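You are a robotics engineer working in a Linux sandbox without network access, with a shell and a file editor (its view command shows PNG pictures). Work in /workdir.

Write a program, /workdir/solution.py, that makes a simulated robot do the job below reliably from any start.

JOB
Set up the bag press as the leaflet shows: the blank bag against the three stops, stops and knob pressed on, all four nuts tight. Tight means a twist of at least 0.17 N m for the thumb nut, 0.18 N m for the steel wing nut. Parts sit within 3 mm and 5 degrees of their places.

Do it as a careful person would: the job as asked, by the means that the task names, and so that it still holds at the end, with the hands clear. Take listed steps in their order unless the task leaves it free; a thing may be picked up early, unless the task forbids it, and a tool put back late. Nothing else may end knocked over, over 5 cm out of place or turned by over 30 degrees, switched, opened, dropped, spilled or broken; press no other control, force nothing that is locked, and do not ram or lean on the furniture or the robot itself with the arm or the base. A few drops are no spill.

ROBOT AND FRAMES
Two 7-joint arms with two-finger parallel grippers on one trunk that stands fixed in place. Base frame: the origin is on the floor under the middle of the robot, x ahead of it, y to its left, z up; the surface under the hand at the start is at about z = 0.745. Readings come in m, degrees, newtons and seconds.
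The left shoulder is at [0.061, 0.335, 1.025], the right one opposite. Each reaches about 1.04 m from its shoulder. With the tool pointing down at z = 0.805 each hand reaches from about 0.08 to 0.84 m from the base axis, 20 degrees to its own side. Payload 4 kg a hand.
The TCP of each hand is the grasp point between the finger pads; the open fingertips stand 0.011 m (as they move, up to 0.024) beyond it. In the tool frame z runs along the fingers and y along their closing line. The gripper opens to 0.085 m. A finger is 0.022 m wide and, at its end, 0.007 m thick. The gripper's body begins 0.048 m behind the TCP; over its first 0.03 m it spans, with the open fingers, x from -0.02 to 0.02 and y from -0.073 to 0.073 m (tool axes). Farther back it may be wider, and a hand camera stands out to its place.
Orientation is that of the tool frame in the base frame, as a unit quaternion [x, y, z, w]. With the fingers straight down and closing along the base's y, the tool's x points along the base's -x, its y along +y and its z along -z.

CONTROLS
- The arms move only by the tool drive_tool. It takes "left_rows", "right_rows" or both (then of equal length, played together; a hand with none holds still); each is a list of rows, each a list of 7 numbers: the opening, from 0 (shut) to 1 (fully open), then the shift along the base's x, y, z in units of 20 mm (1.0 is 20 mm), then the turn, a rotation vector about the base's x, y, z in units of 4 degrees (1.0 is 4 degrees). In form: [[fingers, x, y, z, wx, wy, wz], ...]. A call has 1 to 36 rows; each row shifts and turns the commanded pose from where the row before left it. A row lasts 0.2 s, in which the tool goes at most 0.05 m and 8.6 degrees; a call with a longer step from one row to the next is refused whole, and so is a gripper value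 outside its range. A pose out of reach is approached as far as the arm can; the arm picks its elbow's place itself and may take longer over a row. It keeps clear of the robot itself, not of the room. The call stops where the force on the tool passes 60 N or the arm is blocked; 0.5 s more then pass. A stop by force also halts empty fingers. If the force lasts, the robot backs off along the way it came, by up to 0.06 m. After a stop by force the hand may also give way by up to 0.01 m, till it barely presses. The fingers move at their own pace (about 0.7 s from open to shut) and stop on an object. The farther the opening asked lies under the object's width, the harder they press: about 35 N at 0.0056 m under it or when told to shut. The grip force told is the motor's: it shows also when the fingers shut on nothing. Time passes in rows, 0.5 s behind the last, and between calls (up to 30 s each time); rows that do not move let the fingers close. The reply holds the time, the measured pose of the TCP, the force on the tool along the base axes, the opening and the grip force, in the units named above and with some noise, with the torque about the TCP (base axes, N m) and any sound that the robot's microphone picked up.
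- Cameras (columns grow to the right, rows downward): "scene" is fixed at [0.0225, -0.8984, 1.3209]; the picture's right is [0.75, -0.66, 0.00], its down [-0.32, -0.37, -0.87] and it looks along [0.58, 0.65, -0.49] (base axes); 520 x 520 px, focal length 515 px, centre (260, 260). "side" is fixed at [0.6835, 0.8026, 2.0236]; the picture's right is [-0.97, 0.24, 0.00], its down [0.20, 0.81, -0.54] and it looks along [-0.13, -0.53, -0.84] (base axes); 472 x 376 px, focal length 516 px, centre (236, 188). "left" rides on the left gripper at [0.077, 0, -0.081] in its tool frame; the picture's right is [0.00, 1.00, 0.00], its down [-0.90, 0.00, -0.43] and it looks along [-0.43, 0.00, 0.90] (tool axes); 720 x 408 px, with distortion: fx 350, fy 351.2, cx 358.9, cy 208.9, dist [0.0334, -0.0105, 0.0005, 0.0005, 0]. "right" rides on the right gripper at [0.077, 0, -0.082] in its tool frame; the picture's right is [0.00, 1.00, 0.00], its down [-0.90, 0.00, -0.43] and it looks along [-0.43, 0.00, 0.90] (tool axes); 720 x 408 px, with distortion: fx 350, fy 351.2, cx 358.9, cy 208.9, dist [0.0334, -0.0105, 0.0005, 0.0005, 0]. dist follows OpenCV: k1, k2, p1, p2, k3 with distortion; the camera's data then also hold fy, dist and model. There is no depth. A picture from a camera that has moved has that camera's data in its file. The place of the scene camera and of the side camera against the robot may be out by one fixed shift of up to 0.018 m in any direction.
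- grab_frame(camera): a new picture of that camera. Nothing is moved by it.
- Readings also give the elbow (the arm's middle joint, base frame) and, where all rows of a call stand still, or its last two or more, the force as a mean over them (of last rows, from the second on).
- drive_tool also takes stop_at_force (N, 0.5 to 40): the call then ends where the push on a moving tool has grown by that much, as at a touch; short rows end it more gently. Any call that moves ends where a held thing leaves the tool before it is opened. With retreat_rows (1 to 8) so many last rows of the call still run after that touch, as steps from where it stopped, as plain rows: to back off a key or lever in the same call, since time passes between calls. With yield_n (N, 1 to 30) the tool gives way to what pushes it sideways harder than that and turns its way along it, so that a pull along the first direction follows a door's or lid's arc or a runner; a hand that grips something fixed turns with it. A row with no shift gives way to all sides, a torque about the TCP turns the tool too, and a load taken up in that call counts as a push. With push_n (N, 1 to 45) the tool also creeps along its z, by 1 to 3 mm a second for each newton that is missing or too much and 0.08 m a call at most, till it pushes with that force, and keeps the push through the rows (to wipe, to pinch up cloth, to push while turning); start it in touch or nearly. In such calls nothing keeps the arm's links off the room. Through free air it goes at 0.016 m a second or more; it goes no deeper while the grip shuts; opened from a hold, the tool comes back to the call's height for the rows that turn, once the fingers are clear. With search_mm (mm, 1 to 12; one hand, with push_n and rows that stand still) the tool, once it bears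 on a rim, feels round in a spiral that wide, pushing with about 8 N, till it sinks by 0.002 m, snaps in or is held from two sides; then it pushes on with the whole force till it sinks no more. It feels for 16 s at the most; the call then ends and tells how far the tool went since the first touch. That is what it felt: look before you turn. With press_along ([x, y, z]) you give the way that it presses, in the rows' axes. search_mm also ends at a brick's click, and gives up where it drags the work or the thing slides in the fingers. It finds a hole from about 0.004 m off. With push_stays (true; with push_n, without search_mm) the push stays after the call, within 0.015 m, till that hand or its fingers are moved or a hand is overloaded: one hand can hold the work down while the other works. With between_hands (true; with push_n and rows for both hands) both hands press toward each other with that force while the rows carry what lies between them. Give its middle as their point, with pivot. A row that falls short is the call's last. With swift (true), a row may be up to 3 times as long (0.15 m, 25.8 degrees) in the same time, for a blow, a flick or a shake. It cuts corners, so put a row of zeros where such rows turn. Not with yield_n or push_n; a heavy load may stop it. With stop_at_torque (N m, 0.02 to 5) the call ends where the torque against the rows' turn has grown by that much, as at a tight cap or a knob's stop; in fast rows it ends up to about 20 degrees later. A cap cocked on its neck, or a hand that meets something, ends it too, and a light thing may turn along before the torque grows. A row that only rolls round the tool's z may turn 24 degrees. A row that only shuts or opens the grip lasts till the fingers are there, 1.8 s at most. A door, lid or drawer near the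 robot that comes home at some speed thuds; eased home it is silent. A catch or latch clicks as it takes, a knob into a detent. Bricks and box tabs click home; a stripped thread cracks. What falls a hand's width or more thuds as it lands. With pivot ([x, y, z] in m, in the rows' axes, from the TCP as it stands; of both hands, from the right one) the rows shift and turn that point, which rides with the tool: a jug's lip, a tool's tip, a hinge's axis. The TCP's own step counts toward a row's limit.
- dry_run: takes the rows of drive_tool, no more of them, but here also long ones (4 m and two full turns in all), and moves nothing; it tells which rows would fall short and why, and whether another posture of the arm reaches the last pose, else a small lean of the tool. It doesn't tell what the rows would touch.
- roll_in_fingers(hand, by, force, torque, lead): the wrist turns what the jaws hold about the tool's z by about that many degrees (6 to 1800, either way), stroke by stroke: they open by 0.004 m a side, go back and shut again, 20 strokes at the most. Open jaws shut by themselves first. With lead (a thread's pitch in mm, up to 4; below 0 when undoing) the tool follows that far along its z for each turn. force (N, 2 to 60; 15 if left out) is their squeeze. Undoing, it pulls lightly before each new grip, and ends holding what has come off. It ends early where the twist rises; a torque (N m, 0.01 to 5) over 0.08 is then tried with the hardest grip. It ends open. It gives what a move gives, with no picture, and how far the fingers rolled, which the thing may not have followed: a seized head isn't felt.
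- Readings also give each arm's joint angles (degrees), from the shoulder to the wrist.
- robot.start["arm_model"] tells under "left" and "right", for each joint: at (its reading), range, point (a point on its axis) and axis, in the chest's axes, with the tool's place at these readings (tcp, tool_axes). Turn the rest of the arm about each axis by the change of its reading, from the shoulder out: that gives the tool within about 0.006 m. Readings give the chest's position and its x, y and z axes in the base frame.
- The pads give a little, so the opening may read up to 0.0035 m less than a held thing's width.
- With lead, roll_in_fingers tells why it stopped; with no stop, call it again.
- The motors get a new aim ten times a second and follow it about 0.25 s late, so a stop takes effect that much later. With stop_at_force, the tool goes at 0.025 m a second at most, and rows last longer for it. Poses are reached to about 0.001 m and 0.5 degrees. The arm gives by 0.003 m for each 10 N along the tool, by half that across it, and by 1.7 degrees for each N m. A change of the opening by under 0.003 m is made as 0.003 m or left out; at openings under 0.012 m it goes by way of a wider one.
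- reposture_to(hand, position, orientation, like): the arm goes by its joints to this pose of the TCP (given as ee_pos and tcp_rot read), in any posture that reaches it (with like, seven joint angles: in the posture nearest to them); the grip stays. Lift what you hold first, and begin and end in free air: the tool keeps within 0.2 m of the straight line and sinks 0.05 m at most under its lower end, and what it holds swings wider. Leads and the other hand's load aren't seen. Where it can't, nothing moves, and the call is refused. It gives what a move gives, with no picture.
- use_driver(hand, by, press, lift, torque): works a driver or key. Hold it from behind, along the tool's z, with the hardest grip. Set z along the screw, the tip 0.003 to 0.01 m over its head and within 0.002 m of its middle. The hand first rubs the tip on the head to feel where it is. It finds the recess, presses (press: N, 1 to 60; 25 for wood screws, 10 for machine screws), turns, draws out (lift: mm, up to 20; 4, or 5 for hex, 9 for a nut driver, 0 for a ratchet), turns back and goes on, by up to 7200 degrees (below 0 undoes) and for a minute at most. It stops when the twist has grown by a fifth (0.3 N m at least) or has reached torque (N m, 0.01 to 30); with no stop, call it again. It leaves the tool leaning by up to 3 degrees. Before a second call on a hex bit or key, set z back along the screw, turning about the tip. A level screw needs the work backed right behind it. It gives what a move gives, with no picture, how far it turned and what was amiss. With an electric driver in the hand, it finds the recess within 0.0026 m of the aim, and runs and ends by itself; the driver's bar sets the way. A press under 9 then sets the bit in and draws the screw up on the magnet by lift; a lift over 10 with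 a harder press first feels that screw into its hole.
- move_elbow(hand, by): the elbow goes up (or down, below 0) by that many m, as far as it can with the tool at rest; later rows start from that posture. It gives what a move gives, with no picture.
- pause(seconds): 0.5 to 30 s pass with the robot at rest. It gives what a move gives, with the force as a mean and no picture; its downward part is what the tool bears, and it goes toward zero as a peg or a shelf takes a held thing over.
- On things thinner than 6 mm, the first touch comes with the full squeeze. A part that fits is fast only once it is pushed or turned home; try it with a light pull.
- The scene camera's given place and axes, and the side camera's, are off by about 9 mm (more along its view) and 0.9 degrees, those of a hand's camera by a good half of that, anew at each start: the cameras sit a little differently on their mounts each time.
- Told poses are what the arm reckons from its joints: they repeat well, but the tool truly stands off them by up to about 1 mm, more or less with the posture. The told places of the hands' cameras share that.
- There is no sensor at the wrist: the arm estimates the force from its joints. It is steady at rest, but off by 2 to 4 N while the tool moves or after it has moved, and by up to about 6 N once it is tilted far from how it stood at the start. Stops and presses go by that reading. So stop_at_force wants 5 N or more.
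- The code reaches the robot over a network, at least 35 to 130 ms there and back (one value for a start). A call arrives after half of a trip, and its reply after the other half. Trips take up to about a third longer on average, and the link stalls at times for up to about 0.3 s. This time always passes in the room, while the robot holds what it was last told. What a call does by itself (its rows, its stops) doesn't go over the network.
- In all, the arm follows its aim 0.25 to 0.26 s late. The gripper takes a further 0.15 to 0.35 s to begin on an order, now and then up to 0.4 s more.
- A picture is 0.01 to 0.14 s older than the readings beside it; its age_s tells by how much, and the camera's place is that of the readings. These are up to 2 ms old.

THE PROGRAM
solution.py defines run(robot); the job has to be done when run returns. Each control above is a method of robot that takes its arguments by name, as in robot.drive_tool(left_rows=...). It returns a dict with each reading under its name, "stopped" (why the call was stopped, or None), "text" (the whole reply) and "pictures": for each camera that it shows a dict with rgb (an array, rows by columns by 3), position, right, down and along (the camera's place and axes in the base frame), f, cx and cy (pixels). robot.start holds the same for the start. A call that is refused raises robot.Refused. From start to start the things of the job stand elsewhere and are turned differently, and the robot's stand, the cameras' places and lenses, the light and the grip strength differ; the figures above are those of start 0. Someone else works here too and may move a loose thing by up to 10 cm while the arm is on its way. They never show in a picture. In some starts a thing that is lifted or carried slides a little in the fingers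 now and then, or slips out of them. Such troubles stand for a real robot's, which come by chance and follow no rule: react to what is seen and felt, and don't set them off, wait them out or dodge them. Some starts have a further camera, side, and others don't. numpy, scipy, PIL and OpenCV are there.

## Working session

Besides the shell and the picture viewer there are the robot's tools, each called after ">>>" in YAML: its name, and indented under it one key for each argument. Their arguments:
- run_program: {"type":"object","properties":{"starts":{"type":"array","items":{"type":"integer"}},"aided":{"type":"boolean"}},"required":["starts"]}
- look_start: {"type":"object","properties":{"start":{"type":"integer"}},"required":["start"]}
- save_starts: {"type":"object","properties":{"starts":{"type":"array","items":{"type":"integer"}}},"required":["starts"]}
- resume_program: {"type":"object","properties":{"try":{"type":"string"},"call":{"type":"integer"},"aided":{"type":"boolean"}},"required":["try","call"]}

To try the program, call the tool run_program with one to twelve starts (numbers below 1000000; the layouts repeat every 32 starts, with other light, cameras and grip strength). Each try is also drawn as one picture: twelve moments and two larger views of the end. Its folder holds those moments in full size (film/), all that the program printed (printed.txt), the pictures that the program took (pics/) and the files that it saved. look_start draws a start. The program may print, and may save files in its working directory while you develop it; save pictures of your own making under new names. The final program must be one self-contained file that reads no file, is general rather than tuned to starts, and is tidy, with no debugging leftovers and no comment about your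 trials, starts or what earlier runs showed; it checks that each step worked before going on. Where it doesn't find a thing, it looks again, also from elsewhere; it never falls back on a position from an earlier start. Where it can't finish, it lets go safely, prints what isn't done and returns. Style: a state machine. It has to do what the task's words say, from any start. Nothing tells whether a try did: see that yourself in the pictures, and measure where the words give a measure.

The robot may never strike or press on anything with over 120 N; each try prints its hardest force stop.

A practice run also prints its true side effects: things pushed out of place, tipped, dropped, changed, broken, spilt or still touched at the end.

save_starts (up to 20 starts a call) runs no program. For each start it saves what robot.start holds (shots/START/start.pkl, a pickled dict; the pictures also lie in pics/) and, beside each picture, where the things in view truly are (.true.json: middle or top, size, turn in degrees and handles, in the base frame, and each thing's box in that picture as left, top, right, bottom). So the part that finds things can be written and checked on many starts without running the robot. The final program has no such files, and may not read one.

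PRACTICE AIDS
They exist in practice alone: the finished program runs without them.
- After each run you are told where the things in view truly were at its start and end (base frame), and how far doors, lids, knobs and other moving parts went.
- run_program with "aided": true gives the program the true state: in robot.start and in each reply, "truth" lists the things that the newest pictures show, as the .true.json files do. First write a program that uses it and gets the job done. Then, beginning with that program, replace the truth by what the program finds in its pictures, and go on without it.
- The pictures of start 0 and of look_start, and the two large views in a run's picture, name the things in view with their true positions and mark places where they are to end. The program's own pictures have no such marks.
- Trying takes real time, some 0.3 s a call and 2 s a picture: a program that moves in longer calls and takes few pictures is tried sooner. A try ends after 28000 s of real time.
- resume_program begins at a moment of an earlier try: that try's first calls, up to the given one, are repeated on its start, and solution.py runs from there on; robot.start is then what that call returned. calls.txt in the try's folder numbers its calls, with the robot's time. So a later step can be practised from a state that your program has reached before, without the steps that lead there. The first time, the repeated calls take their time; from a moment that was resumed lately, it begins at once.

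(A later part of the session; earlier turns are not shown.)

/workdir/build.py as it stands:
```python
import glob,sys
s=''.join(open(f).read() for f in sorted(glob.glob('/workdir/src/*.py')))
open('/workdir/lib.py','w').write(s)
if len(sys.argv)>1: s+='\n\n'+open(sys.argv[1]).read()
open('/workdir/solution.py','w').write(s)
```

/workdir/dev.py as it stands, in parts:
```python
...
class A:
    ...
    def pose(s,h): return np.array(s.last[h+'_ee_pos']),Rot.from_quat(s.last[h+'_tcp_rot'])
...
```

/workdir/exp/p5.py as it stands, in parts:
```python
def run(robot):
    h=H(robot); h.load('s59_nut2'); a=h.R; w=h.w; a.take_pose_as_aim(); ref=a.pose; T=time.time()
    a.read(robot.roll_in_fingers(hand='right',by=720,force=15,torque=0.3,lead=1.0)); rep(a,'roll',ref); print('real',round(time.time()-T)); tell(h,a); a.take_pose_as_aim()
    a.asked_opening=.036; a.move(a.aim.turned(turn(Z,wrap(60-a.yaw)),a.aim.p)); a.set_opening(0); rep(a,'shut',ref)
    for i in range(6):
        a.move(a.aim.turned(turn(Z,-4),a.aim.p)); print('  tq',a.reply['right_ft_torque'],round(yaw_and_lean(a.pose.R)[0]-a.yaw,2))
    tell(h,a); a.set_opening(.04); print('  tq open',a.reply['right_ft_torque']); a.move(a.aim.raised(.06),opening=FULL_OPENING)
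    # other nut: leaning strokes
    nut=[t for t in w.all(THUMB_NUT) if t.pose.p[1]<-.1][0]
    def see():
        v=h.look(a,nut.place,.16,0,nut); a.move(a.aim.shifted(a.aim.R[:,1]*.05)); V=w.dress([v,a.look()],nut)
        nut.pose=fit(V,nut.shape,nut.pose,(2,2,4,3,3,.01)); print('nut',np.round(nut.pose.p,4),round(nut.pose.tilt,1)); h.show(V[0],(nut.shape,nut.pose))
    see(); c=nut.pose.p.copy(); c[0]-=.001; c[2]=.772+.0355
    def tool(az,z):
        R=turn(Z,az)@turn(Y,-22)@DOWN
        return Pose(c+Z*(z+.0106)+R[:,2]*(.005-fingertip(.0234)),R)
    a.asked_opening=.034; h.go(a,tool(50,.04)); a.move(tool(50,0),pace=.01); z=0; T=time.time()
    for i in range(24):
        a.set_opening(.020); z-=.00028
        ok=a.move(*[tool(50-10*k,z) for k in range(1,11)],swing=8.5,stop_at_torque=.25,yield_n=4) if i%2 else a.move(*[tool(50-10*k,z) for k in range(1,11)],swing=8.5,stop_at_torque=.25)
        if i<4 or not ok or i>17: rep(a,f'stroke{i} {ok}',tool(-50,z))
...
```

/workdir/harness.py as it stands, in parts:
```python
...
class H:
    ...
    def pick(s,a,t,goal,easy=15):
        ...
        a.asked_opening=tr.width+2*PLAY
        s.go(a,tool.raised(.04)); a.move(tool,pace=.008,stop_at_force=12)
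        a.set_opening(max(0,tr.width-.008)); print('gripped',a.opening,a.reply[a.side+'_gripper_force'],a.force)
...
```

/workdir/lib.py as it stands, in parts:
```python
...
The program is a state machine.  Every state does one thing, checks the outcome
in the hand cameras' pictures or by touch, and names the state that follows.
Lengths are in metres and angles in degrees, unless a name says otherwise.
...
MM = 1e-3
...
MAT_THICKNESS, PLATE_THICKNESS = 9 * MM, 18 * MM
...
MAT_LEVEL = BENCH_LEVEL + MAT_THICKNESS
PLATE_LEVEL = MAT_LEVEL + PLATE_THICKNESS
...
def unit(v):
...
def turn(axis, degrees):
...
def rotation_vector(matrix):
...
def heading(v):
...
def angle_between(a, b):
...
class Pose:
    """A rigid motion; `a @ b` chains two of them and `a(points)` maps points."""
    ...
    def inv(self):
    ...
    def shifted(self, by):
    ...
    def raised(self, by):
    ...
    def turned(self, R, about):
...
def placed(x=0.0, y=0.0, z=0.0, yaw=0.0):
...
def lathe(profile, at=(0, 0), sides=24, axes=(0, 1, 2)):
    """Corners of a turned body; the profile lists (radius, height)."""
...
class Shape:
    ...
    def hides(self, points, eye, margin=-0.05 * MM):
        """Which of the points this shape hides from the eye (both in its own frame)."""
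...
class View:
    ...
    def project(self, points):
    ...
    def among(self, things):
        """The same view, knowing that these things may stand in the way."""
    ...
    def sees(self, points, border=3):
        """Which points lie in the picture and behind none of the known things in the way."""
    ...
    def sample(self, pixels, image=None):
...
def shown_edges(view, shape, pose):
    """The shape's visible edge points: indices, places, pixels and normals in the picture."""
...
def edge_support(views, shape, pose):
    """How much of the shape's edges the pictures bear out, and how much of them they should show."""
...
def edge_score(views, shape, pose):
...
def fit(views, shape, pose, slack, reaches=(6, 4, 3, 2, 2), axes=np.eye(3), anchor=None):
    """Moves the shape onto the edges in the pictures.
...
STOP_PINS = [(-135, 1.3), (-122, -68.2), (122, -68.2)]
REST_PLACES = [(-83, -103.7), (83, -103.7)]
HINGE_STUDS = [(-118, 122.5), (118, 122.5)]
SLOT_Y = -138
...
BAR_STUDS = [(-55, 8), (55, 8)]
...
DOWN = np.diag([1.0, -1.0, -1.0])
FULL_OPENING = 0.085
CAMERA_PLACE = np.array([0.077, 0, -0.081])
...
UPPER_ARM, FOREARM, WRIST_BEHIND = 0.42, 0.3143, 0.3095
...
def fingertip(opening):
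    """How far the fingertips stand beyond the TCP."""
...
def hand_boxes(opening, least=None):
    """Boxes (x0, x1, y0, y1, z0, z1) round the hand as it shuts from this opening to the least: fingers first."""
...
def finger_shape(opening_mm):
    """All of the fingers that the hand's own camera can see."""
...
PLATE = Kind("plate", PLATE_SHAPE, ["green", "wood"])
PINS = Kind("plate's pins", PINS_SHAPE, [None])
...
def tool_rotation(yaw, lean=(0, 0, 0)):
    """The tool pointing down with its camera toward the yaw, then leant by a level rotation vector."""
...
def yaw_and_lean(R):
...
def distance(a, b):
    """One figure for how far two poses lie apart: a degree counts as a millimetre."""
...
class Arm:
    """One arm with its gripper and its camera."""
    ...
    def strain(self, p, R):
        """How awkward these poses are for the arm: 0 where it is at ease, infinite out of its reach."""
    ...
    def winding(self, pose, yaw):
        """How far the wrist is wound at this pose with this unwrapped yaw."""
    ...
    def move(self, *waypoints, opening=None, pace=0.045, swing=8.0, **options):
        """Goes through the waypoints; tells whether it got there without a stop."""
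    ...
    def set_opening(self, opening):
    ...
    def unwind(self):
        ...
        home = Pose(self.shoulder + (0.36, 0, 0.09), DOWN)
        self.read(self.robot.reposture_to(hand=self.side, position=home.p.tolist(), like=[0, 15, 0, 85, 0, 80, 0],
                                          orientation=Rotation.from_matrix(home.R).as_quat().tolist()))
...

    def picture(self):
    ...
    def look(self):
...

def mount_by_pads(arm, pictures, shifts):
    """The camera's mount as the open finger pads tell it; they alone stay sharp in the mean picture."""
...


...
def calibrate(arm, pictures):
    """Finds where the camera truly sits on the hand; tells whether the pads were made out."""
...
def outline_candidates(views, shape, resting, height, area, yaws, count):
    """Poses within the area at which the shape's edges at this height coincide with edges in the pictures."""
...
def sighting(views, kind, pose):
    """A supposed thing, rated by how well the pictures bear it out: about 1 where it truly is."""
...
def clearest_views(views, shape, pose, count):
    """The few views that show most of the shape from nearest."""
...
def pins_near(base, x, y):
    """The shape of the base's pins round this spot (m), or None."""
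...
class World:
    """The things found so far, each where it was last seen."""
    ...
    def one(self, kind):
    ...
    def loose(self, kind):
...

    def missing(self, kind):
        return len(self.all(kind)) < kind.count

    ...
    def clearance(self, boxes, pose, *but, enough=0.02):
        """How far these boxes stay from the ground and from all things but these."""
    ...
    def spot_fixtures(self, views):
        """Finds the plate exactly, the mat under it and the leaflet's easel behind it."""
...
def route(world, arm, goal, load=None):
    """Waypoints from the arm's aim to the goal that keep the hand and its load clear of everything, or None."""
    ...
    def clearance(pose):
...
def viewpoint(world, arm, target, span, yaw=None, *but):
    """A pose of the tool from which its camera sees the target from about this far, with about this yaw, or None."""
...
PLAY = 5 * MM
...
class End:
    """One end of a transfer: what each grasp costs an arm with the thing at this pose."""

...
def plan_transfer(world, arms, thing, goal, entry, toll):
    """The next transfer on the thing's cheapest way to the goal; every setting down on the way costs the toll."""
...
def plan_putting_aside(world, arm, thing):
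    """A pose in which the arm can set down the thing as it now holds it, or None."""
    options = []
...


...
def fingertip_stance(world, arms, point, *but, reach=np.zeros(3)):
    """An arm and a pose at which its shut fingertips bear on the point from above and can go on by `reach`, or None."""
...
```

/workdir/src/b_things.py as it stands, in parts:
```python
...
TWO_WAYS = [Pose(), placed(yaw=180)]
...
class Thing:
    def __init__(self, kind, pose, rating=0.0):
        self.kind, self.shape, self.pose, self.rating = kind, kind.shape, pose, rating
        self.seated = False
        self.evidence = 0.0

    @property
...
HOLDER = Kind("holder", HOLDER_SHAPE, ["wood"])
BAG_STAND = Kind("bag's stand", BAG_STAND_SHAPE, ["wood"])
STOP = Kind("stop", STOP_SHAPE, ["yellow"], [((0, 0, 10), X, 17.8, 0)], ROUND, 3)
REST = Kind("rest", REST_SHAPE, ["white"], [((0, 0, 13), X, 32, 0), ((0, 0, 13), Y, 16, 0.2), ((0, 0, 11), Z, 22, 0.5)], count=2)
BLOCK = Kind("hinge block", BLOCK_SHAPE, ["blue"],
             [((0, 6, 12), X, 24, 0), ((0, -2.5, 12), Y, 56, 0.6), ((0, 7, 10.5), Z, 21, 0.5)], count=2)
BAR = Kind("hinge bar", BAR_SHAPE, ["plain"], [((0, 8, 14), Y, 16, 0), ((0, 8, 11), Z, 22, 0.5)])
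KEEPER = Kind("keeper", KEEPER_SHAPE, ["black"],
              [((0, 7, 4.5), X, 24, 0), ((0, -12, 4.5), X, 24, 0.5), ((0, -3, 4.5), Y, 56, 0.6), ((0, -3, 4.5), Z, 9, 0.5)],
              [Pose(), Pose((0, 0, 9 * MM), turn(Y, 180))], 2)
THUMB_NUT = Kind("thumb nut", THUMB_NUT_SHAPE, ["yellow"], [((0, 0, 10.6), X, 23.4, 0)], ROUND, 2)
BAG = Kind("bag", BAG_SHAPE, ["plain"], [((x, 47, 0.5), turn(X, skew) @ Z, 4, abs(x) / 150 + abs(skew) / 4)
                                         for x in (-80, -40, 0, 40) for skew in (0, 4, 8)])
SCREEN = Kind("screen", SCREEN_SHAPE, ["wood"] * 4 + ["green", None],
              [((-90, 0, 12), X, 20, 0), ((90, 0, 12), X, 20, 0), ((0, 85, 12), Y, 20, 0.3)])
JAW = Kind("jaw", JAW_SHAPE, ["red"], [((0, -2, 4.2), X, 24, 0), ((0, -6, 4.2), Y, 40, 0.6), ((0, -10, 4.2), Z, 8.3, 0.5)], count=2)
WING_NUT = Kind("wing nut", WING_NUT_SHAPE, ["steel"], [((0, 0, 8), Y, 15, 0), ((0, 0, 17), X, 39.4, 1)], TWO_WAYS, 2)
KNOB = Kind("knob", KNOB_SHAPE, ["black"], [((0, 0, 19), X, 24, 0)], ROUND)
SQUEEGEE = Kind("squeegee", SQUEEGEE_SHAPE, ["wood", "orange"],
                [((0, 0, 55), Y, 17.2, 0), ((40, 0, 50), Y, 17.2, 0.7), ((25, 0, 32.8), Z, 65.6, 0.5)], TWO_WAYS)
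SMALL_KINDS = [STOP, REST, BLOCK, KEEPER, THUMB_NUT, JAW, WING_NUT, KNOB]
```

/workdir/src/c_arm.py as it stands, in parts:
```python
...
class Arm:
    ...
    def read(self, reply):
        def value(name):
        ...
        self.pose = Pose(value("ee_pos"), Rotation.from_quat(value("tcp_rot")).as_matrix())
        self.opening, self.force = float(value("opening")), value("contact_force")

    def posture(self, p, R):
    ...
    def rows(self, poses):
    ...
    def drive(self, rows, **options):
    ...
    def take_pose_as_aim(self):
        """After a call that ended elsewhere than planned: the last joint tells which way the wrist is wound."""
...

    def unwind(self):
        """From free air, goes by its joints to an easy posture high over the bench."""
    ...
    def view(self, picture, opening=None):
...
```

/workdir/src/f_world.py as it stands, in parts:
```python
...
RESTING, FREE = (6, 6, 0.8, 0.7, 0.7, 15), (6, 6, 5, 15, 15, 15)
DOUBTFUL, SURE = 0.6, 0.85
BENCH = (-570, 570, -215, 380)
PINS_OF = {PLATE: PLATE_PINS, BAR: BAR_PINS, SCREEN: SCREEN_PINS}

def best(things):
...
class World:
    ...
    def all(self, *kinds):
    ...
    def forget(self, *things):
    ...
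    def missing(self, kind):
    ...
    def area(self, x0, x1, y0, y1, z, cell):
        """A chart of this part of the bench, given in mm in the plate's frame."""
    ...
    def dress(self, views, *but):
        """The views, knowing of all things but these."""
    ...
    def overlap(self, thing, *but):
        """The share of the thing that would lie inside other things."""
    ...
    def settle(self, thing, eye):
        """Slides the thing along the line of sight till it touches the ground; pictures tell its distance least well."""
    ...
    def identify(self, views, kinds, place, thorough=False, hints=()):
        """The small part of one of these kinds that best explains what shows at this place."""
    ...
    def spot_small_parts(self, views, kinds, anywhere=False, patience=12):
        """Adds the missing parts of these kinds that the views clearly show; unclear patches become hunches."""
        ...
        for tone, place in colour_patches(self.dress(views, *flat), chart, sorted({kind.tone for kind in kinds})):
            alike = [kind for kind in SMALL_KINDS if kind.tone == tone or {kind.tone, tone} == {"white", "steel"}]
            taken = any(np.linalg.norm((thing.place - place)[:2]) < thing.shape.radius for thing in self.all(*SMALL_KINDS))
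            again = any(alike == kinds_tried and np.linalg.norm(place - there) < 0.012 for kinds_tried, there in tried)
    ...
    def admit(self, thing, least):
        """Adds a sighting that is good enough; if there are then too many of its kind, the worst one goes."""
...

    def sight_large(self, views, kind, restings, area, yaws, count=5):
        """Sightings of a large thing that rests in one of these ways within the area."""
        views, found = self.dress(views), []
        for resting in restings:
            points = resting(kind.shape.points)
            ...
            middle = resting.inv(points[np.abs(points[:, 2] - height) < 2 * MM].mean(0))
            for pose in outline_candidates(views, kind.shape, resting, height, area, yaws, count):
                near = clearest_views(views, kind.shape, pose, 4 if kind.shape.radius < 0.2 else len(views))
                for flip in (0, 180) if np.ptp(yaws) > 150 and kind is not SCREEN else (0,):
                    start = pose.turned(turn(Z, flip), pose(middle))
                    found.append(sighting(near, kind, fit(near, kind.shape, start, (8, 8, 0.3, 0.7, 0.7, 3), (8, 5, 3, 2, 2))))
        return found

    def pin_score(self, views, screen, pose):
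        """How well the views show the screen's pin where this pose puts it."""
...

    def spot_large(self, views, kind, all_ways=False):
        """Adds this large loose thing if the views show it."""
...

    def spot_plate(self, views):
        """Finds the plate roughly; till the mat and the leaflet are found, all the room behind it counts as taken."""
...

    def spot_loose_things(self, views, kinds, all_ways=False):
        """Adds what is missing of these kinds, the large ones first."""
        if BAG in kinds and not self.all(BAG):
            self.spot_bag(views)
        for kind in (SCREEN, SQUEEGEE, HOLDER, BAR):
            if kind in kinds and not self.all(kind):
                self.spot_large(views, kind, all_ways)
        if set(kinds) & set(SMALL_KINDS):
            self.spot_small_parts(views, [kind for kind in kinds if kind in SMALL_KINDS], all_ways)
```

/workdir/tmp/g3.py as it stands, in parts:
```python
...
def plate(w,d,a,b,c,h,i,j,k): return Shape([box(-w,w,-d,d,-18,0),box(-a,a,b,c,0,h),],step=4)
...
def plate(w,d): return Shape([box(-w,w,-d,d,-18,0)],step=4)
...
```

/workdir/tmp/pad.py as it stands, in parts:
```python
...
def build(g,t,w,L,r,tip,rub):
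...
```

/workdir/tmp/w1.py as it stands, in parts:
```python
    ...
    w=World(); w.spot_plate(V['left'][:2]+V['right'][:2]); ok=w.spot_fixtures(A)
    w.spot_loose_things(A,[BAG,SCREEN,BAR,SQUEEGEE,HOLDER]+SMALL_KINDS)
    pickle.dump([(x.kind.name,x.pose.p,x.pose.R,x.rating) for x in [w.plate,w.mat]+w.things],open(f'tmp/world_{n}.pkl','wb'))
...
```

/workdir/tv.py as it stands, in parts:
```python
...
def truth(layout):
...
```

```bash
cd /workdir && python3 - <<'E'
import re
def sub(f,a,b):
    s=open(f).read(); assert s.count(a)==1,(f,a,s.count(a)); open(f,'w').write(s.replace(a,b))
# things
sub('src/b_things.py','''        self.seated = False
        self.evidence = 0.0
''','''        self.seated, self.evidence, self.troubles, self.in_hand = False, 0.0, 0, None
''')
sub('src/b_things.py','''SMALL_KINDS = [STOP, REST, BLOCK, KEEPER, THUMB_NUT, JAW, WING_NUT, KNOB]
''','''SMALL_KINDS = [STOP, REST, BLOCK, KEEPER, THUMB_NUT, JAW, WING_NUT, KNOB]
LOOSE_KINDS = [BAG, SCREEN, SQUEEGEE, HOLDER, BAR] + SMALL_KINDS


def lookalikes(tone):
    return [kind for kind in SMALL_KINDS if kind.tone == tone or {kind.tone, tone} == {"white", "steel"}]
''')
# arm
sub('src/c_arm.py','''        self.opening, self.force = float(value("opening")), value("contact_force")
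''','''        self.opening, self.force, self.torque = float(value("opening")), value("contact_force"), value("ft_torque")
        self.elbow = value("elbow")
''')
sub('src/c_arm.py','''    def unwind(self):''','''    def feel_down(self, force):
        """Presses down, and feels round in a spiral where it bears on a rim."""
        self.drive(self.rows([self.aim] * 2), push_n=force, search_mm=4, press_along=[0, 0, -1])
        self.take_pose_as_aim()

    def raise_elbow(self):
        """Brings the elbow back upright if it has swung aside."""
        reach = self.pose.p - WRIST_BEHIND * self.pose.R[:, 2] - self.shoulder
        along = unit(reach)
        bulge = self.elbow - self.shoulder - along * (along @ (self.elbow - self.shoulder))
        upright = unit(Z - along * along[2]) * np.linalg.norm(bulge)
        if angle_between(bulge, upright) > 25 and upright[2] - bulge[2] > 0.012:
            self.read(self.robot.move_elbow(hand=self.side, by=float(upright[2] - bulge[2])))

    def unwind(self):''')
# world
s=open('src/f_world.py').read()
s=s.replace('''            alike = [kind for kind in SMALL_KINDS if kind.tone == tone or {kind.tone, tone} == {"white", "steel"}]
''','''            alike = lookalikes(tone)
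''')
a=s.index('    def spot_large('); b=s.index('    def spot_plate(')
s=s[:a]+'''    def spot_large(self, views, kind, area=BENCH, all_ways=False, hints=()):
        """Adds this large loose thing if the views show it within the area."""
        restings = kind.restings if all_ways or kind is SQUEEGEE else kind.restings[:1]
        yaws = range(0, 180, 2 if kind.shape.radius > 0.1 else 4)
        chart = self.area(*area, MAT_LEVEL, 2.5 * MM)
        if kind is BAG:
            yaw = round(self.plate.pose.yaw)
            found = self.sight_large(views, BAG, [STANDING], chart, range(yaw - 30, yaw + 31, 2))
            found += [self.sight(views, BAG, best(found).pose @ placed(x * MM), RESTING) for x in (-24, -12, 12, 24)]
        else:
            found = self.sight_large([view.among([self.plate]) for view in views], kind, restings, chart, yaws)
        if all_ways:
            found += self.sight_large(views, kind, restings, self.area(-150, 150, -150, 150, PLATE_LEVEL, 2.5 * MM), yaws)
        found += [self.sight(views, kind, pose, slack) for pose in hints for slack in (RESTING, FREE)]
        thing = best(thing for thing in found if self.overlap(thing) < 0.15)
        if not thing or thing.rating < DOUBTFUL + 0.1 * (kind is BAR):
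            return None
        if kind is SCREEN:
            thing.pose = max((thing.pose @ way for way in TWO_WAYS), key=lambda pose: self.pin_score(views, thing, pose))
        if kind is BAG and thing.pose.tilt > 60:
            self.things.append(Thing(BAG_STAND, placed(*thing.pose((0, -0.05, 0))[:2], MAT_LEVEL, thing.pose.yaw)))
        self.things.append(thing)
        return thing

    def spot_again(self, views, thing):
        """Looks for the thing at its last place; it is forgotten, and what is seen there is added and returned."""
        self.forget(thing, *self.all(BAG_STAND) * (thing.kind is BAG and thing.pose.tilt > 60))
        if thing.kind not in SMALL_KINDS:
            x, y, _ = self.plate.pose.inv(thing.place) / MM
            return self.spot_large(views, thing.kind, (x - 120, x + 120, y - 120, y + 120), thing.troubles > 0, [thing.pose])
        return self.spot_at(views, lookalikes(thing.kind.tone), thing.place, [thing])

    def spot_at(self, views, kinds, place, hints=()):
        """Adds the small part that close views show at this place, and returns it."""
        thing = self.identify(self.dress(views), kinds, place, True, hints)
        if thing:
            self.settle(thing, np.mean([view.pose.p for view in views], 0))
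        return thing if thing and self.admit(thing, SURE) else None

'''+s[b:]
a=s.index('    def spot_loose_things(')
s=s[:a]+'''    def spot_loose_things(self, views, kinds, all_ways=False):
        """Adds what is missing of these kinds, the large ones first."""
        for kind in kinds:
            if kind not in SMALL_KINDS and self.missing(kind):
                self.spot_large(views, kind, BAG_CORNER if kind is BAG and not all_ways else BENCH, all_ways)
        if any(self.missing(kind) for kind in kinds if kind in SMALL_KINDS):
            self.spot_small_parts(views, [kind for kind in kinds if kind in SMALL_KINDS], all_ways)
'''
s=s.replace('''BENCH = (-570, 570, -215, 380)
''','''BENCH, BAG_CORNER = (-570, 570, -215, 380), (-480, -180, 20, 290)
STANDING = Pose((0, 0, 0.061), turn(X, 93))
''')
s=s.replace('''    def sight_large(self, views, kind, restings, area, yaws, count=5):
        """Sightings of a large thing that rests in one of these ways within the area."""
        views, found = self.dress(views), []
''','''    def sight(self, views, kind, pose, slack):
        """A sighting of a large thing near this pose."""
        near = clearest_views(self.dress(views), kind.shape, pose, 4 if kind.shape.radius < 0.2 else len(views))
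        return sighting(near, kind, fit(near, kind.shape, pose, slack, (8, 5, 3, 2, 2)))

    def sight_large(self, views, kind, restings, area, yaws, count=5):
        """Sightings of a large thing that rests in one of these ways within the area."""
        found = []
''')
s=s.replace('''            for pose in outline_candidates(views, kind.shape, resting, height, area, yaws, count):
                near = clearest_views(views, kind.shape, pose, 4 if kind.shape.radius < 0.2 else len(views))
                for flip in (0, 180) if np.ptp(yaws) > 150 and kind is not SCREEN else (0,):
                    start = pose.turned(turn(Z, flip), pose(middle))
                    found.append(sighting(near, kind, fit(near, kind.shape, start, (8, 8, 0.3, 0.7, 0.7, 3), (8, 5, 3, 2, 2))))
''','''            for pose in outline_candidates(self.dress(views), kind.shape, resting, height, area, yaws, count):
                for flip in (0, 180) if np.ptp(yaws) > 150 and kind is not SCREEN else (0,):
                    found.append(self.sight(views, kind, pose.turned(turn(Z, flip), pose(middle)), (8, 8, 0.3, 0.7, 0.7, 3)))
''')
open('src/f_world.py','w').write(s)
sub('tmp/w1.py','[BAG,SCREEN,BAR,SQUEEGEE,HOLDER]+SMALL_KINDS','LOOSE_KINDS')
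E
python3 build.py && (./py tmp/w1.py 64 68 74 79 > tmp/o1.txt 2>&1 & ./py tmp/w1.py 85 87 94 95 > tmp/o2.txt 2>&1; wait; cat tmp/o1.txt tmp/o2.txt)
```

```text
64 53 True 15 1 ['rest e244 dy124 r1.20 t0/0'] [(0.52, 'white', [225, 11]), (0.46, 'white', [461, 368]), (0.19, 'white', [-264, -211])]
68 55 True 15 1 ['rest e458 dy-98 r1.16 t0/0', 'bag e7 dy0 r0.86 t91/93', 'squeegee e2 dy0 r0.71 t1/0'] [(0.68, 'white', [127, -189]), (0.65, 'white', [-149, -205]), (0.54, 'white', [463, 372])]
74 48 True 16 1 [] [(0.2, 'white', [170, 94])]
79 50 True 15 1 ['NO hinge bar', 'keeper e362 dy87 r1.30 t0/20', 'screen e1 dy0 r0.73 t0/0'] [(0.83, 'black', [466, -107]), (0.78, 'black', [477, -140]), (0.49, 'white', [235, 191])]
85 49 True 16 1 [] [(0.44, 'white', [462, 372])]
87 46 True 16 1 ['bag e5 dy0 r0.89 t93/93'] []
94 46 True 16 1 [] []
95 42 True 6 1 ['NO rest', 'NO rest', 'hinge block e120 dy24 r1.14 t0/0', 'bag e8 dy-0 r0.84 t91/93', 'NO jaw', 'NO jaw', 'NO squeegee', 'stop e45 dy0 r1.02 t2/0', 'stop e126 dy0 r1.02 t2/0'] [(0.65, 'blue', [333, 61]), (0.58, 'white', [462, 370]), (0.43, 'yellow', [484, -49])]
```

```bash
cd /workdir && python3 - <<'E'
s=open('src/g_plan.py').read()
s+='''

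def hover_pose(world, arm, thing, tool, landmarks):
    """A pose near this one of the tool from which its camera sees most of the landmarks past the held thing."""
    ahead = unit(tool.R[:, 0] * (1, 1, 0))
    hand, options = hand_boxes(arm.opening), [(0.0, tool)]
    for (back, aside), rise in itertools.product(((0.05, 0), (0.03, 0), (0, 0), (0.02, 0.07), (0.02, -0.07), (-0.04, 0.05), (-0.04, -0.05)),
                                                 (0, 0.03, 0.07)):
        pose = tool.shifted(-back * ahead + aside * np.cross(Z, ahead) + rise * Z)
        held, eye = pose @ thing.in_hand, pose(CAMERA_PLACE)
        if arm.strain(pose.p, pose.R) < np.inf and min(world.clearance(hand, pose, thing), world.clearance(thing.shape.boxes, held, thing)) > 0.01:
            sight = pose.inv(landmarks) - CAMERA_PLACE
            shown = (np.abs(np.degrees(np.arctan2(-sight[:, 0], sight[:, 2])) - 25) < 27) & (np.abs(sight[:, 1]) < 0.9 * sight[:, 2])
            for shape, at in ((thing.shape, held), (finger_shape(round(arm.opening / MM)), pose)):
                shown &= ~shape.hides(at.inv(landmarks), at.inv(eye), 3 * MM)
            options.append(((shown * unit(eye - landmarks)[:, 2] / np.linalg.norm(sight, axis=1)).sum(), pose))
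    return max(options, key=lambda option: option[0])[1]


class Strokes:
    """The tool's poses round a nut, by their yaw; the lean either turns with the nut or stays toward the shoulder."""

    def __init__(self, world, arm, nut, height, opening, lean, carried):
        self.arm, self.lean, self.carried = arm, lean, carried
        self.tips, self.reach = nut.pose.p + height * Z, fingertip(0.022)
        self.outward = unit((nut.pose.p - arm.shoulder) * (1, 1, 0))
        yaws = heading(self.outward) + np.arange(-160, 161, 10)
        poses = [self.at(yaw) for yaw in yaws]
        free = [arm.strain(pose.p, pose.R) < 2.6 and abs(arm.winding(pose, yaw)) < 166
                and world.clearance(hand_boxes(opening), pose, nut) > 2 * MM for pose, yaw in zip(poses, yaws)]
        runs = [[yaw for _, yaw in run] for ok, run in itertools.groupby(zip(free, yaws), key=lambda pair: pair[0]) if ok]
        run = max(runs, key=len, default=[0])
        self.last, self.first = run[0], run[-1]

    def at(self, yaw, rise=0.0):
        if self.carried:
            R = turn(Z, yaw) @ turn(Y, self.lean) @ DOWN
        else:
            R = turn(np.cross(self.outward, Z), self.lean) @ turn(Z, yaw) @ DOWN
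        return Pose(self.tips + rise * Z - self.reach * R[:, 2], R)

    def sweep(self, start, end, rise, **options):
        """Turns the tool from one yaw to another."""
        step = 8 if self.carried and self.lean else 20
        yaws = np.linspace(start, end, 2 + int(abs(end - start) / step))
        self.arm.move(self.at(start, rise)) if distance(self.arm.aim, self.at(start, rise)) > 0.2 * MM else None
        return self.arm.move(*[self.at(yaw, rise) for yaw in yaws[1:]], swing=step + 0.3, **options)


def plan_strokes(world, arms, nut, height, opening, carried):
    """The widest and least leaning strokes that an arm can make round the nut, or None."""
    leans = (0, -10, -16, -22, -28, 22) if carried else (0, 4, 8, 12, 16)
    enough = 60 if carried else 230
    options = []
    for (arm, bias), lean in itertools.product(arms.items(), leans):
        strokes = Strokes(world, arm, nut, height, opening, lean, carried)
        if strokes.first - strokes.last >= enough:
            options.append((bias + abs(lean) / 6 + 300 / (strokes.first - strokes.last), strokes))
    return min(options, key=lambda option: option[0], default=(0, None))[1]
'''
open('src/g_plan.py','w').write(s)
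E
cat > src/h_job.py <<'E'


# ---------------------------------------------------------------- the job

# Places to look at (mm, plate's frame), each with the yaw of the hand.
SURVEY = {"left": [(-330, -60, -90), (-330, 90, 0), (-330, -70, 0), (-330, 230, 90), (-350, 270, 0), (-330, -40, 90),
                   (-110, 30, 45), (-60, 230, 150)],
          "right": [(360, -80, -90), (380, 200, -90), (380, 210, 0), (380, 30, 0), (380, -120, 0), (360, -50, 90),
                    (20, 0, -45), (150, 230, -150)]}
BAG_EDGE = -59.2 * MM
THREAD_PITCH = 1 * MM
PATIENCE = 7


class Trouble(Exception):
    """Something did not go as planned."""


class Step:
    """One part to be fitted: its place on its base, and how far above that place it first meets the base (mm).

    A part that has to be pressed or screwed home stays perched above its place till then.
    """

    def __init__(self, kind, base, spot, entry, perch=0.0, yaw=0.0):
        self.kind, self.base, self.spot = kind, base, placed(*np.multiply(spot, MM), yaw)
        self.entry, self.perch = entry * MM, perch * MM
        self.troubles = self.stagings = self.searches = 0


def leaflet_steps():
    return ([Step(STOP, PLATE, (*xy, 0), 9, 3) for xy in STOP_PINS]
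            + [Step(REST, PLATE, (*xy, 0), 14) for xy in REST_PLACES]
            + [Step(BLOCK, PLATE, (*xy, 0), 40) for xy in HINGE_STUDS]
            + [Step(BAR, PLATE, (0, 98.5, 0), 21)]
            + [Step(KEEPER, PLATE, (*xy, 21), 19) for xy in HINGE_STUDS]
            + [Step(THUMB_NUT, PLATE, (*xy, 30), 10, 6.5) for xy in HINGE_STUDS]
            + [Step(BAG, PLATE, (19, -1.7, 0), 18), Step(SCREEN, BAR, (0, -97.1, 3), 19)]
            + [Step(JAW, BAR, (*xy, 23), 21) for xy in BAR_STUDS]
            + [Step(WING_NUT, BAR, (*xy, 31.3), 12.7, 9, 90) for xy in BAR_STUDS]
            + [Step(KNOB, SCREEN, (0, -85, 20), 9, 3), Step(SQUEEGEE, PLATE, (0, SLOT_Y, 0), 18)])


class Job:
    """The state machine.  A state is a method that returns the next state, or raises Trouble."""

    def __init__(self, robot):
        self.robot, self.world, self.steps = robot, World(), leaflet_steps()
        self.arms = [Arm(robot, side) for side in ("left", "right")]
        self.arm = self.thing = self.transfer = self.target = self.lost_at = None
        self.holding = False

    def run(self, state):
        while state:
            try:
                state = state()
            except (Trouble, self.robot.Refused) as trouble:
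                print(f"{self.step.kind.name}: {trouble}")
                self.step.troubles += 1
                state = None if state == self.give_up else self.recover if self.step.troubles < PATIENCE else self.give_up

    @property
    def step(self):
        return self.steps[0]

    @property
    def goal(self):
        return self.world.one(self.step.base).pose @ self.step.spot

    def favouring(self, arm, by):
        return {other: by * (other is not arm) for other in self.arms}

    def nearest_arm(self, place):
        return min(self.arms, key=lambda arm: np.linalg.norm(arm.shoulder - place))

    # ------------------------------------------------------------ moving and looking

    def use(self, arm):
        """Makes this the working arm, with the other one out of its way."""
        if self.arm not in (None, arm):
            self.park()
        self.arm = arm

    def park(self):
        self.go(Pose(self.arm.shoulder + 0.29 * X + 0.21 * self.arm.outward + 0.03 * Z, DOWN))

    def go(self, pose, opening=None):
        """Takes the hand, and what it holds, through free air to the pose."""
        arm, load = self.arm, self.thing if self.holding else None
        if opening is not None:
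            arm.asked_opening = opening
        for attempt in range(3):
            way = route(self.world, arm, pose, load)
            if way and arm.move(*way):
                arm.raise_elbow()
                return
            log("go failed", bool(way), arm.reply["stopped"], pose.p - arm.pose.p)  #DEV
            self.check_hold()
            arm.raise_elbow()
            if attempt or not way:
                retreat = Pose(arm.shoulder + (0.36, 0, 0.09), tool_rotation(arm.yaw))
                arm.move(*route(self.world, arm, retreat, load) or [arm.aim.raised(0.05)])
                arm.unwind()
        raise Trouble("the arm found no way")

    def check_hold(self):
        if self.holding and self.arm.opening < self.transfer.width - 5 * MM:
            self.holding = False
            raise Trouble("it slipped out of the fingers")

    def look_at(self, place, span, yaw=None, *but):
        """Two views of the place, from a little apart."""
        arm, pose = self.arm, viewpoint(self.world, self.arm, place, span, yaw, *but)
        if not pose:
            raise Trouble("there is no view of it")
        self.go(pose, FULL_OPENING)
        views = [arm.look()]
        others = [pose.shifted(side * 0.05 * pose.R[:, 1]) for side in (1, -1)]
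        other = min(others, key=lambda it: arm.strain(it.p, it.R) - 99 * self.world.clearance(hand_boxes(FULL_OPENING), it))
        self.go(other if arm.strain(other.p, other.R) < np.inf else pose.raised(0.03))
        return views + [arm.look()]

    def tour(self, arm, spots, span):
        """Pictures of these spots; those that the arm cannot get to see are left out."""
        pictures = []
        for x, y, yaw in spots:
            target = self.world.plate.pose((x * MM, y * MM, 0.06 if abs(yaw) == 150 else -PLATE_THICKNESS))
            pose = viewpoint(self.world, arm, target, span, yaw)
            if pose:
                self.use(arm)
                self.go(pose, FULL_OPENING)
                pictures.append(arm.picture())
        return pictures

    def sight_base(self, views):
        """Where these views put the step's place; that cancels the errors of the arm and its camera."""
        base = self.world.one(self.step.base)
        views = self.world.dress(views, base, *self.world.all(PINS))
        pose = fit(views, base.shape, base.pose, (1.5, 1.5, 0.02, 0.01, 0.01, 0.1), (4, 3, 2))
        pins = pins_near(base.kind, *self.step.spot.p[:2])
        if pins:
            fitted = fit(views, pins, pose, (1, 1, 0.02, 0.01, 0.01, 0.01), (4, 3, 2, 2))
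            log("base", ((pose @ self.step.spot).p - self.goal.p) / MM, "pins", ((fitted @ self.step.spot).p - self.goal.p) / MM, edge_support(views, pins, fitted))  #DEV
            show("pins", views[0], (pins, fitted))  #DEV
            if edge_score(views, pins, fitted) > 0.35:
                pose = fitted
        return pose @ self.step.spot

    # ------------------------------------------------------------ states: finding things

    def find_plate(self):
        """Looks from where the hands start, from their easy postures, and then from ever higher up."""
        views = [arm.view(self.robot.start["pictures"][arm.side]) for arm in self.arms]
        for rise in (0, 0.06, 0.12):
            for arm in self.arms:
                arm.move(arm.aim.shifted(rise * (Z - arm.outward))) if rise else arm.unwind()
                views.append(arm.look())
            for view in views:
                view.grey = colour_cast(view.smooth[view.open_area > 0][::50])
            self.world.spot_plate(views)
            if self.world.plate:
                return self.survey
        return self.give_up

    def survey(self):
        """Tours the bench with both cameras, calibrates them on those pictures, and finds all the things."""
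        world, views = self.world, []
        for arm in self.arms:
            pictures = self.tour(arm, SURVEY[arm.side], 0.28)
            if not calibrate(arm, pictures):
                raise Trouble(f"the {arm.side} camera does not make out its fingers")
            bench = world.plate.pose(np.random.default_rng(0).uniform((0.26, -0.18, -0.018), (0.46, 0.37, -0.018), (300, 3)) * (-arm.outward[1], 1, 1))
            own = [arm.view(picture) for picture in pictures]
            arm.grey = colour_cast(np.vstack([view.sample(view.project(bench)[None])[0][view.sees(bench)] for view in own]))
            views += [arm.view(picture) for picture in pictures]
        world.spot_fixtures(views)
        world.spot_loose_things(views, LOOSE_KINDS)
        log_world(world)  #DEV
        return self.choose

    def choose(self):
        """Picks the part for the leaflet's next step."""
        world = self.world
        world.hunches = [hunch for hunch in world.hunches if any(map(world.missing, hunch[1]))]
        if not self.steps:
            return self.finish
        if world.hunches:
            return self.follow_hunch
        if not world.loose(self.step.kind):
            return self.search
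        self.thing = min(world.loose(self.step.kind), key=lambda thing: (
            not self.at_place(thing), thing.troubles, thing is not self.thing, thing.pose.tilt + 50 * np.linalg.norm(thing.place - self.goal.p)))
        return self.inspect

    def at_place(self, thing):
        """Whether the thing sits at the step's place, or perches over it."""
        apart = thing.place - self.goal(thing.shape.centre)
        if thing.kind is BAG:
            return thing.pose.tilt < 20 and np.linalg.norm(apart) < 0.06
        turned = min(np.linalg.norm(rotation_vector((thing.pose @ same).R @ self.goal.R.T)) for same in thing.kind.same)
        return (np.linalg.norm(apart[:2]) < 3.5 * MM and -3 * MM < apart[2] < self.step.perch + 3 * MM
                and (thing.pose.tilt < 9 if self.step.perch else turned < 5))

    def follow_hunch(self):
        """Takes a close look at the likeliest of the patches that were unclear from afar."""
        self.world.hunches.sort(key=lambda hunch: hunch[0])
        _, kinds, place = self.world.hunches.pop()
        if viewpoint(self.world, self.nearest_arm(place), place, 0.17):
            self.use(self.nearest_arm(place))
            seen = self.world.spot_at(self.look_at(place, 0.17), kinds, place)
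            log("hunch", place, seen and (seen.kind.name, seen.rating))  #DEV
        return self.choose

    def search(self):
        """Looks for the missing part: round where it was last, else over the whole bench, from new sides each time."""
        step, views = self.step, []
        if self.lost_at is not None:
            x, y, _ = self.world.plate.pose.inv(self.lost_at) / MM
            tours = {self.nearest_arm(self.lost_at): [(x, y - 50, 0), (x, y + 50, 0), (x - 50, y, 90), (x + 50, y, -90)]}
            self.lost_at = None
        elif step.searches < 3:
            step.searches += 1
            tours = {arm: [(x * -arm.outward[1], y, (-45, 45, 110)[step.searches - 1] * arm.outward[1])
                           for x, y in ((100, -160), (300, -130), (470, -130), (470, 60), (300, 60), (470, 260), (300, 260), (100, 60))]
                     for arm in self.arms}
        else:
            return self.give_up
        for arm, spots in tours.items():
            views += [arm.view(picture) for picture in self.tour(arm, spots, 0.26)]
        self.world.spot_loose_things(views, [step.kind])
        self.world.spot_loose_things(views, [step.kind] * (not self.world.loose(step.kind)), True)
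        log_world(self.world)  #DEV
        return self.choose

    def next_transfer(self, arms):
        step, goal = self.step, self.goal
        if step.kind is BAG:
            goal = goal @ Pose((4 * MM, BAG_EDGE + 8 * MM, 59 * MM), turn(X, 90))
        return plan_transfer(self.world, arms, self.thing, goal, step.entry, 3 * (1 + step.stagings))

    def inspect(self):
        """Takes a close look at the part, with the hand that is to pick it up."""
        thing, yaw = self.thing, None
        transfer = None if self.at_place(thing) else self.next_transfer(self.favouring(self.arm, 0.3))
        if transfer and thing.kind in SMALL_KINDS:
            yaw = yaw_and_lean((transfer.start @ transfer.grasp).R)[0]
        self.use(transfer.arm if transfer else self.nearest_arm(thing.place))
        views = self.look_at(thing.place, 0.15 + thing.shape.radius, yaw, thing)
        seen = self.world.spot_again(views, thing)
        log("inspect", thing.kind.name, seen and (seen.kind.name, (seen.place - thing.place) / MM, seen.pose.p, seen.pose.yaw, seen.pose.tilt, seen.rating))  #DEV
        show("inspect", views[0], ((seen or thing).shape, (seen or thing).pose))  #DEV
        if not seen or seen.kind is not thing.kind:
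            self.lost_at = thing.place
            raise Trouble("it is not where it was seen")
        self.thing, seen.troubles = seen, thing.troubles
        if self.at_place(seen):
            return self.fasten
        return self.inspect if np.linalg.norm(seen.place - thing.place) > 0.03 else self.plan

    def plan(self):
        self.transfer = self.next_transfer(self.favouring(self.arm, 2))
        if not self.transfer:
            raise Trouble("no hand can take it to its place")
        log_transfer(self.transfer)  #DEV
        self.use(self.transfer.arm)
        return self.grasp

    # ------------------------------------------------------------ states: moving a part

    def grasp(self):
        """Makes sure from just above that the part is still there, takes it and lifts it."""
        arm, thing, transfer = self.arm, self.thing, self.transfer
        tool = transfer.start @ transfer.grasp
        back = unit(Z - tool.R[:, 1] * tool.R[2, 1])
        self.go(tool.shifted(0.035 * back), transfer.width + 2 * PLAY)
        views = self.world.dress([arm.look()], thing)
        seen = fit(views, thing.shape, transfer.start, (2, 2, 0.02, 0.02, 0.02, 1), (6, 4, 3, 2))
        log("pregrasp", (seen(thing.shape.centre) - thing.place) / MM, rotation_vector(seen.R @ transfer.start.R.T), edge_support(views, thing.shape, seen), edge_score(views, thing.shape, seen))  #DEV
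        show("pregrasp", views[0], (thing.shape, seen))  #DEV
        if thing.kind is not BAG:
            if edge_score(views, thing.shape, seen) < 0.35:
                raise Trouble("it has been moved")
            tool = seen @ transfer.grasp
        if not (arm.move(tool.shifted(0.03 * back)) and arm.move(tool, pace=0.005, stop_at_force=12)):
            raise Trouble("the fingers met something on their way down")
        arm.set_opening(max(0, transfer.width - 8 * MM))
        log("gripped", arm.opening, transfer.width, (arm.pose.inv @ tool).p / MM)  #DEV
        if abs(arm.opening - transfer.width + MM) > 3.5 * MM:
            raise Trouble("the fingers did not shut on it")
        thing.in_hand = Pose((arm.pose.inv @ tool).p * (1, 0, 1)) @ transfer.grasp.inv
        self.holding = True
        arm.move(arm.aim.raised(0.045), pace=0.012)
        self.check_hold()
        return self.carry

    def sight_held(self, view):
        """Finds how the part sits in the fingers: as it was taken, unless the picture clearly shows that it slid."""
        thing = self.thing
        expected, axes = view.hand @ thing.in_hand, view.hand.R
        pose = fit([view], thing.shape, expected, (1, 0.05, 0.02, 0.02, 0.1, 0.02), (5, 3, 2, 2), axes)
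        starts = [expected.turned(turn(axes[:, 1], angle), view.hand.p).shifted(-drop * Z) for angle in (-8, 0, 8) for drop in (0, 4 * MM)]
        slid = max((fit([view], thing.shape, start, (5, 0.05, 5, 0.05, 10, 0.05), (10, 6, 4, 3, 2, 2), axes) for start in starts),
                   key=lambda it: edge_score([view], thing.shape, it))
        scores = [edge_score([view], thing.shape, it) for it in (pose, slid)]
        log("held", *[(axes.T @ (it(thing.shape.centre) - expected(thing.shape.centre)) / MM, axes.T @ rotation_vector(it.R @ expected.R.T)) for it in (pose, slid)], scores)  #DEV
        thing.in_hand = view.hand.inv @ (slid if scores[1] > scores[0] + 0.15 else pose)
        show("held", view, (thing.shape, view.hand @ thing.in_hand))  #DEV
        if max(scores) < 0.25:
            raise Trouble("it has twisted in the fingers")

    def carry(self):
        """Brings the part near its target, and looks at both."""
        arm, thing, transfer, step = self.arm, self.thing, self.transfer, self.step
        self.target = transfer.goal
        above = (self.target @ thing.in_hand.inv).raised(0.018 + step.entry * transfer.final)
        if thing.kind is BAG:
            self.go(above)
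            return self.lay_bag
        base = self.world.one(step.base)
        landmarks = base.pose((pins_near(base.kind, *step.spot.p[:2]) or base.shape).points)
        self.go(hover_pose(self.world, arm, thing, above, landmarks) if transfer.final else above)
        view = arm.look()
        self.sight_held(view)
        if not transfer.final:
            step.stagings += 1
            return self.set_down
        thing.pose = view.hand @ thing.in_hand
        self.target = self.sight_base([view]) @ self.goal.inv @ self.target
        return self.seat

    def set_down(self):
        """Lowers the part onto the mat, for a new grip or for the other hand."""
        tool = self.target @ self.thing.in_hand.inv
        self.go(tool.raised(0.015))
        self.arm.move(tool.raised(-0.5 * MM), pace=0.004, stop_at_force=10)
        log("set down", (self.arm.pose.p - tool.p) / MM, self.arm.reply["stopped"])  #DEV
        self.release()
        return self.choose

    def seat(self):
        """Lowers the part onto its pins or into its place, feeling for them."""
        arm, step, tool = self.arm, self.step, self.target @ self.thing.in_hand.inv
        self.go(tool.raised(step.entry + 0.015))
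        arm.move(tool.raised(step.entry + 2 * MM), pace=0.005)
        for _ in range(3):
            self.check_hold()
            arm.feel_down(12)
            log("seat", (arm.pose.p - tool.p) / MM, rotation_vector(arm.pose.R @ tool.R.T), arm.reply["stopped"])  #DEV
            if arm.pose.p[2] - tool.p[2] < step.perch + 1.5 * MM:
                self.release()
                return self.fasten
        raise Trouble("it does not go down")

    def release(self):
        arm = self.arm
        self.thing.pose, self.holding = arm.pose @ self.thing.in_hand, False
        arm.set_opening(self.transfer.width + 2 * PLAY)
        arm.move(arm.aim.shifted(0.04 * unit(Z - arm.aim.R[:, 1] * arm.aim.R[2, 1])), pace=0.015)

    def lay_bag(self):
        """Stands the bag just behind the front stops, and lowers it onto its back with the far finger."""
        arm, bag = self.arm, self.thing
        tool, foot = self.target @ bag.in_hand.inv, self.target((0, -57.5 * MM, 0))
        across = self.goal.R[:, 0]
        leaning = tool.turned(turn(across, -10), foot)
        arm.move(tool, leaning, pace=0.006, swing=3)
        snap("bag0", arm)  #DEV
        self.holding = False
        arm.set_opening(0.022)
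        snap("bag1", arm)  #DEV
        top = self.target((0, 57.5 * MM, 0))
        tips = leaning((0, 0, fingertip(0.022) - 0.014))
        along = (tips - top) @ across * across
        arc = [Pose(foot + turn(across, -angle) @ (top - foot) + along - 0.011 * self.goal.R[:, 1] - (fingertip(0.022) - 0.014) * tool.R[:, 2], tool.R)
               for angle in range(20, 61, 5)]
        arm.move(*arc, pace=0.008, swing=3)
        snap("bag2", arm)  #DEV
        arm.move(arm.aim.shifted(0.02 * self.goal.R[:, 1]), arm.aim.shifted(0.025 * self.goal.R[:, 1] + 0.04 * Z), pace=0.006)
        bag.pose = self.goal.shifted(4 * MM * across)
        return self.align_bag

    # ------------------------------------------------------------ states: making a part fast

    def fasten(self):
        return {STOP: self.press, KNOB: self.press, THUMB_NUT: self.screw_thumb_nut, WING_NUT: self.screw_wing_nut,
                BAG: self.align_bag}.get(self.step.kind, self.check)

    def press(self):
        """Presses the part home with the shut fingertips; the arm's own give sets the force."""
        thing = self.thing
        top = np.r_[thing.pose.p[:2], self.goal(thing.shape.corners)[:, 2].max()]
        stance = fingertip_stance(self.world, self.favouring(self.arm, 1), top, thing)
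        if not stance:
            raise Trouble("no hand can press it")
        arm, pose = stance
        self.use(arm)
        self.go(pose.raised(0.015), 0)
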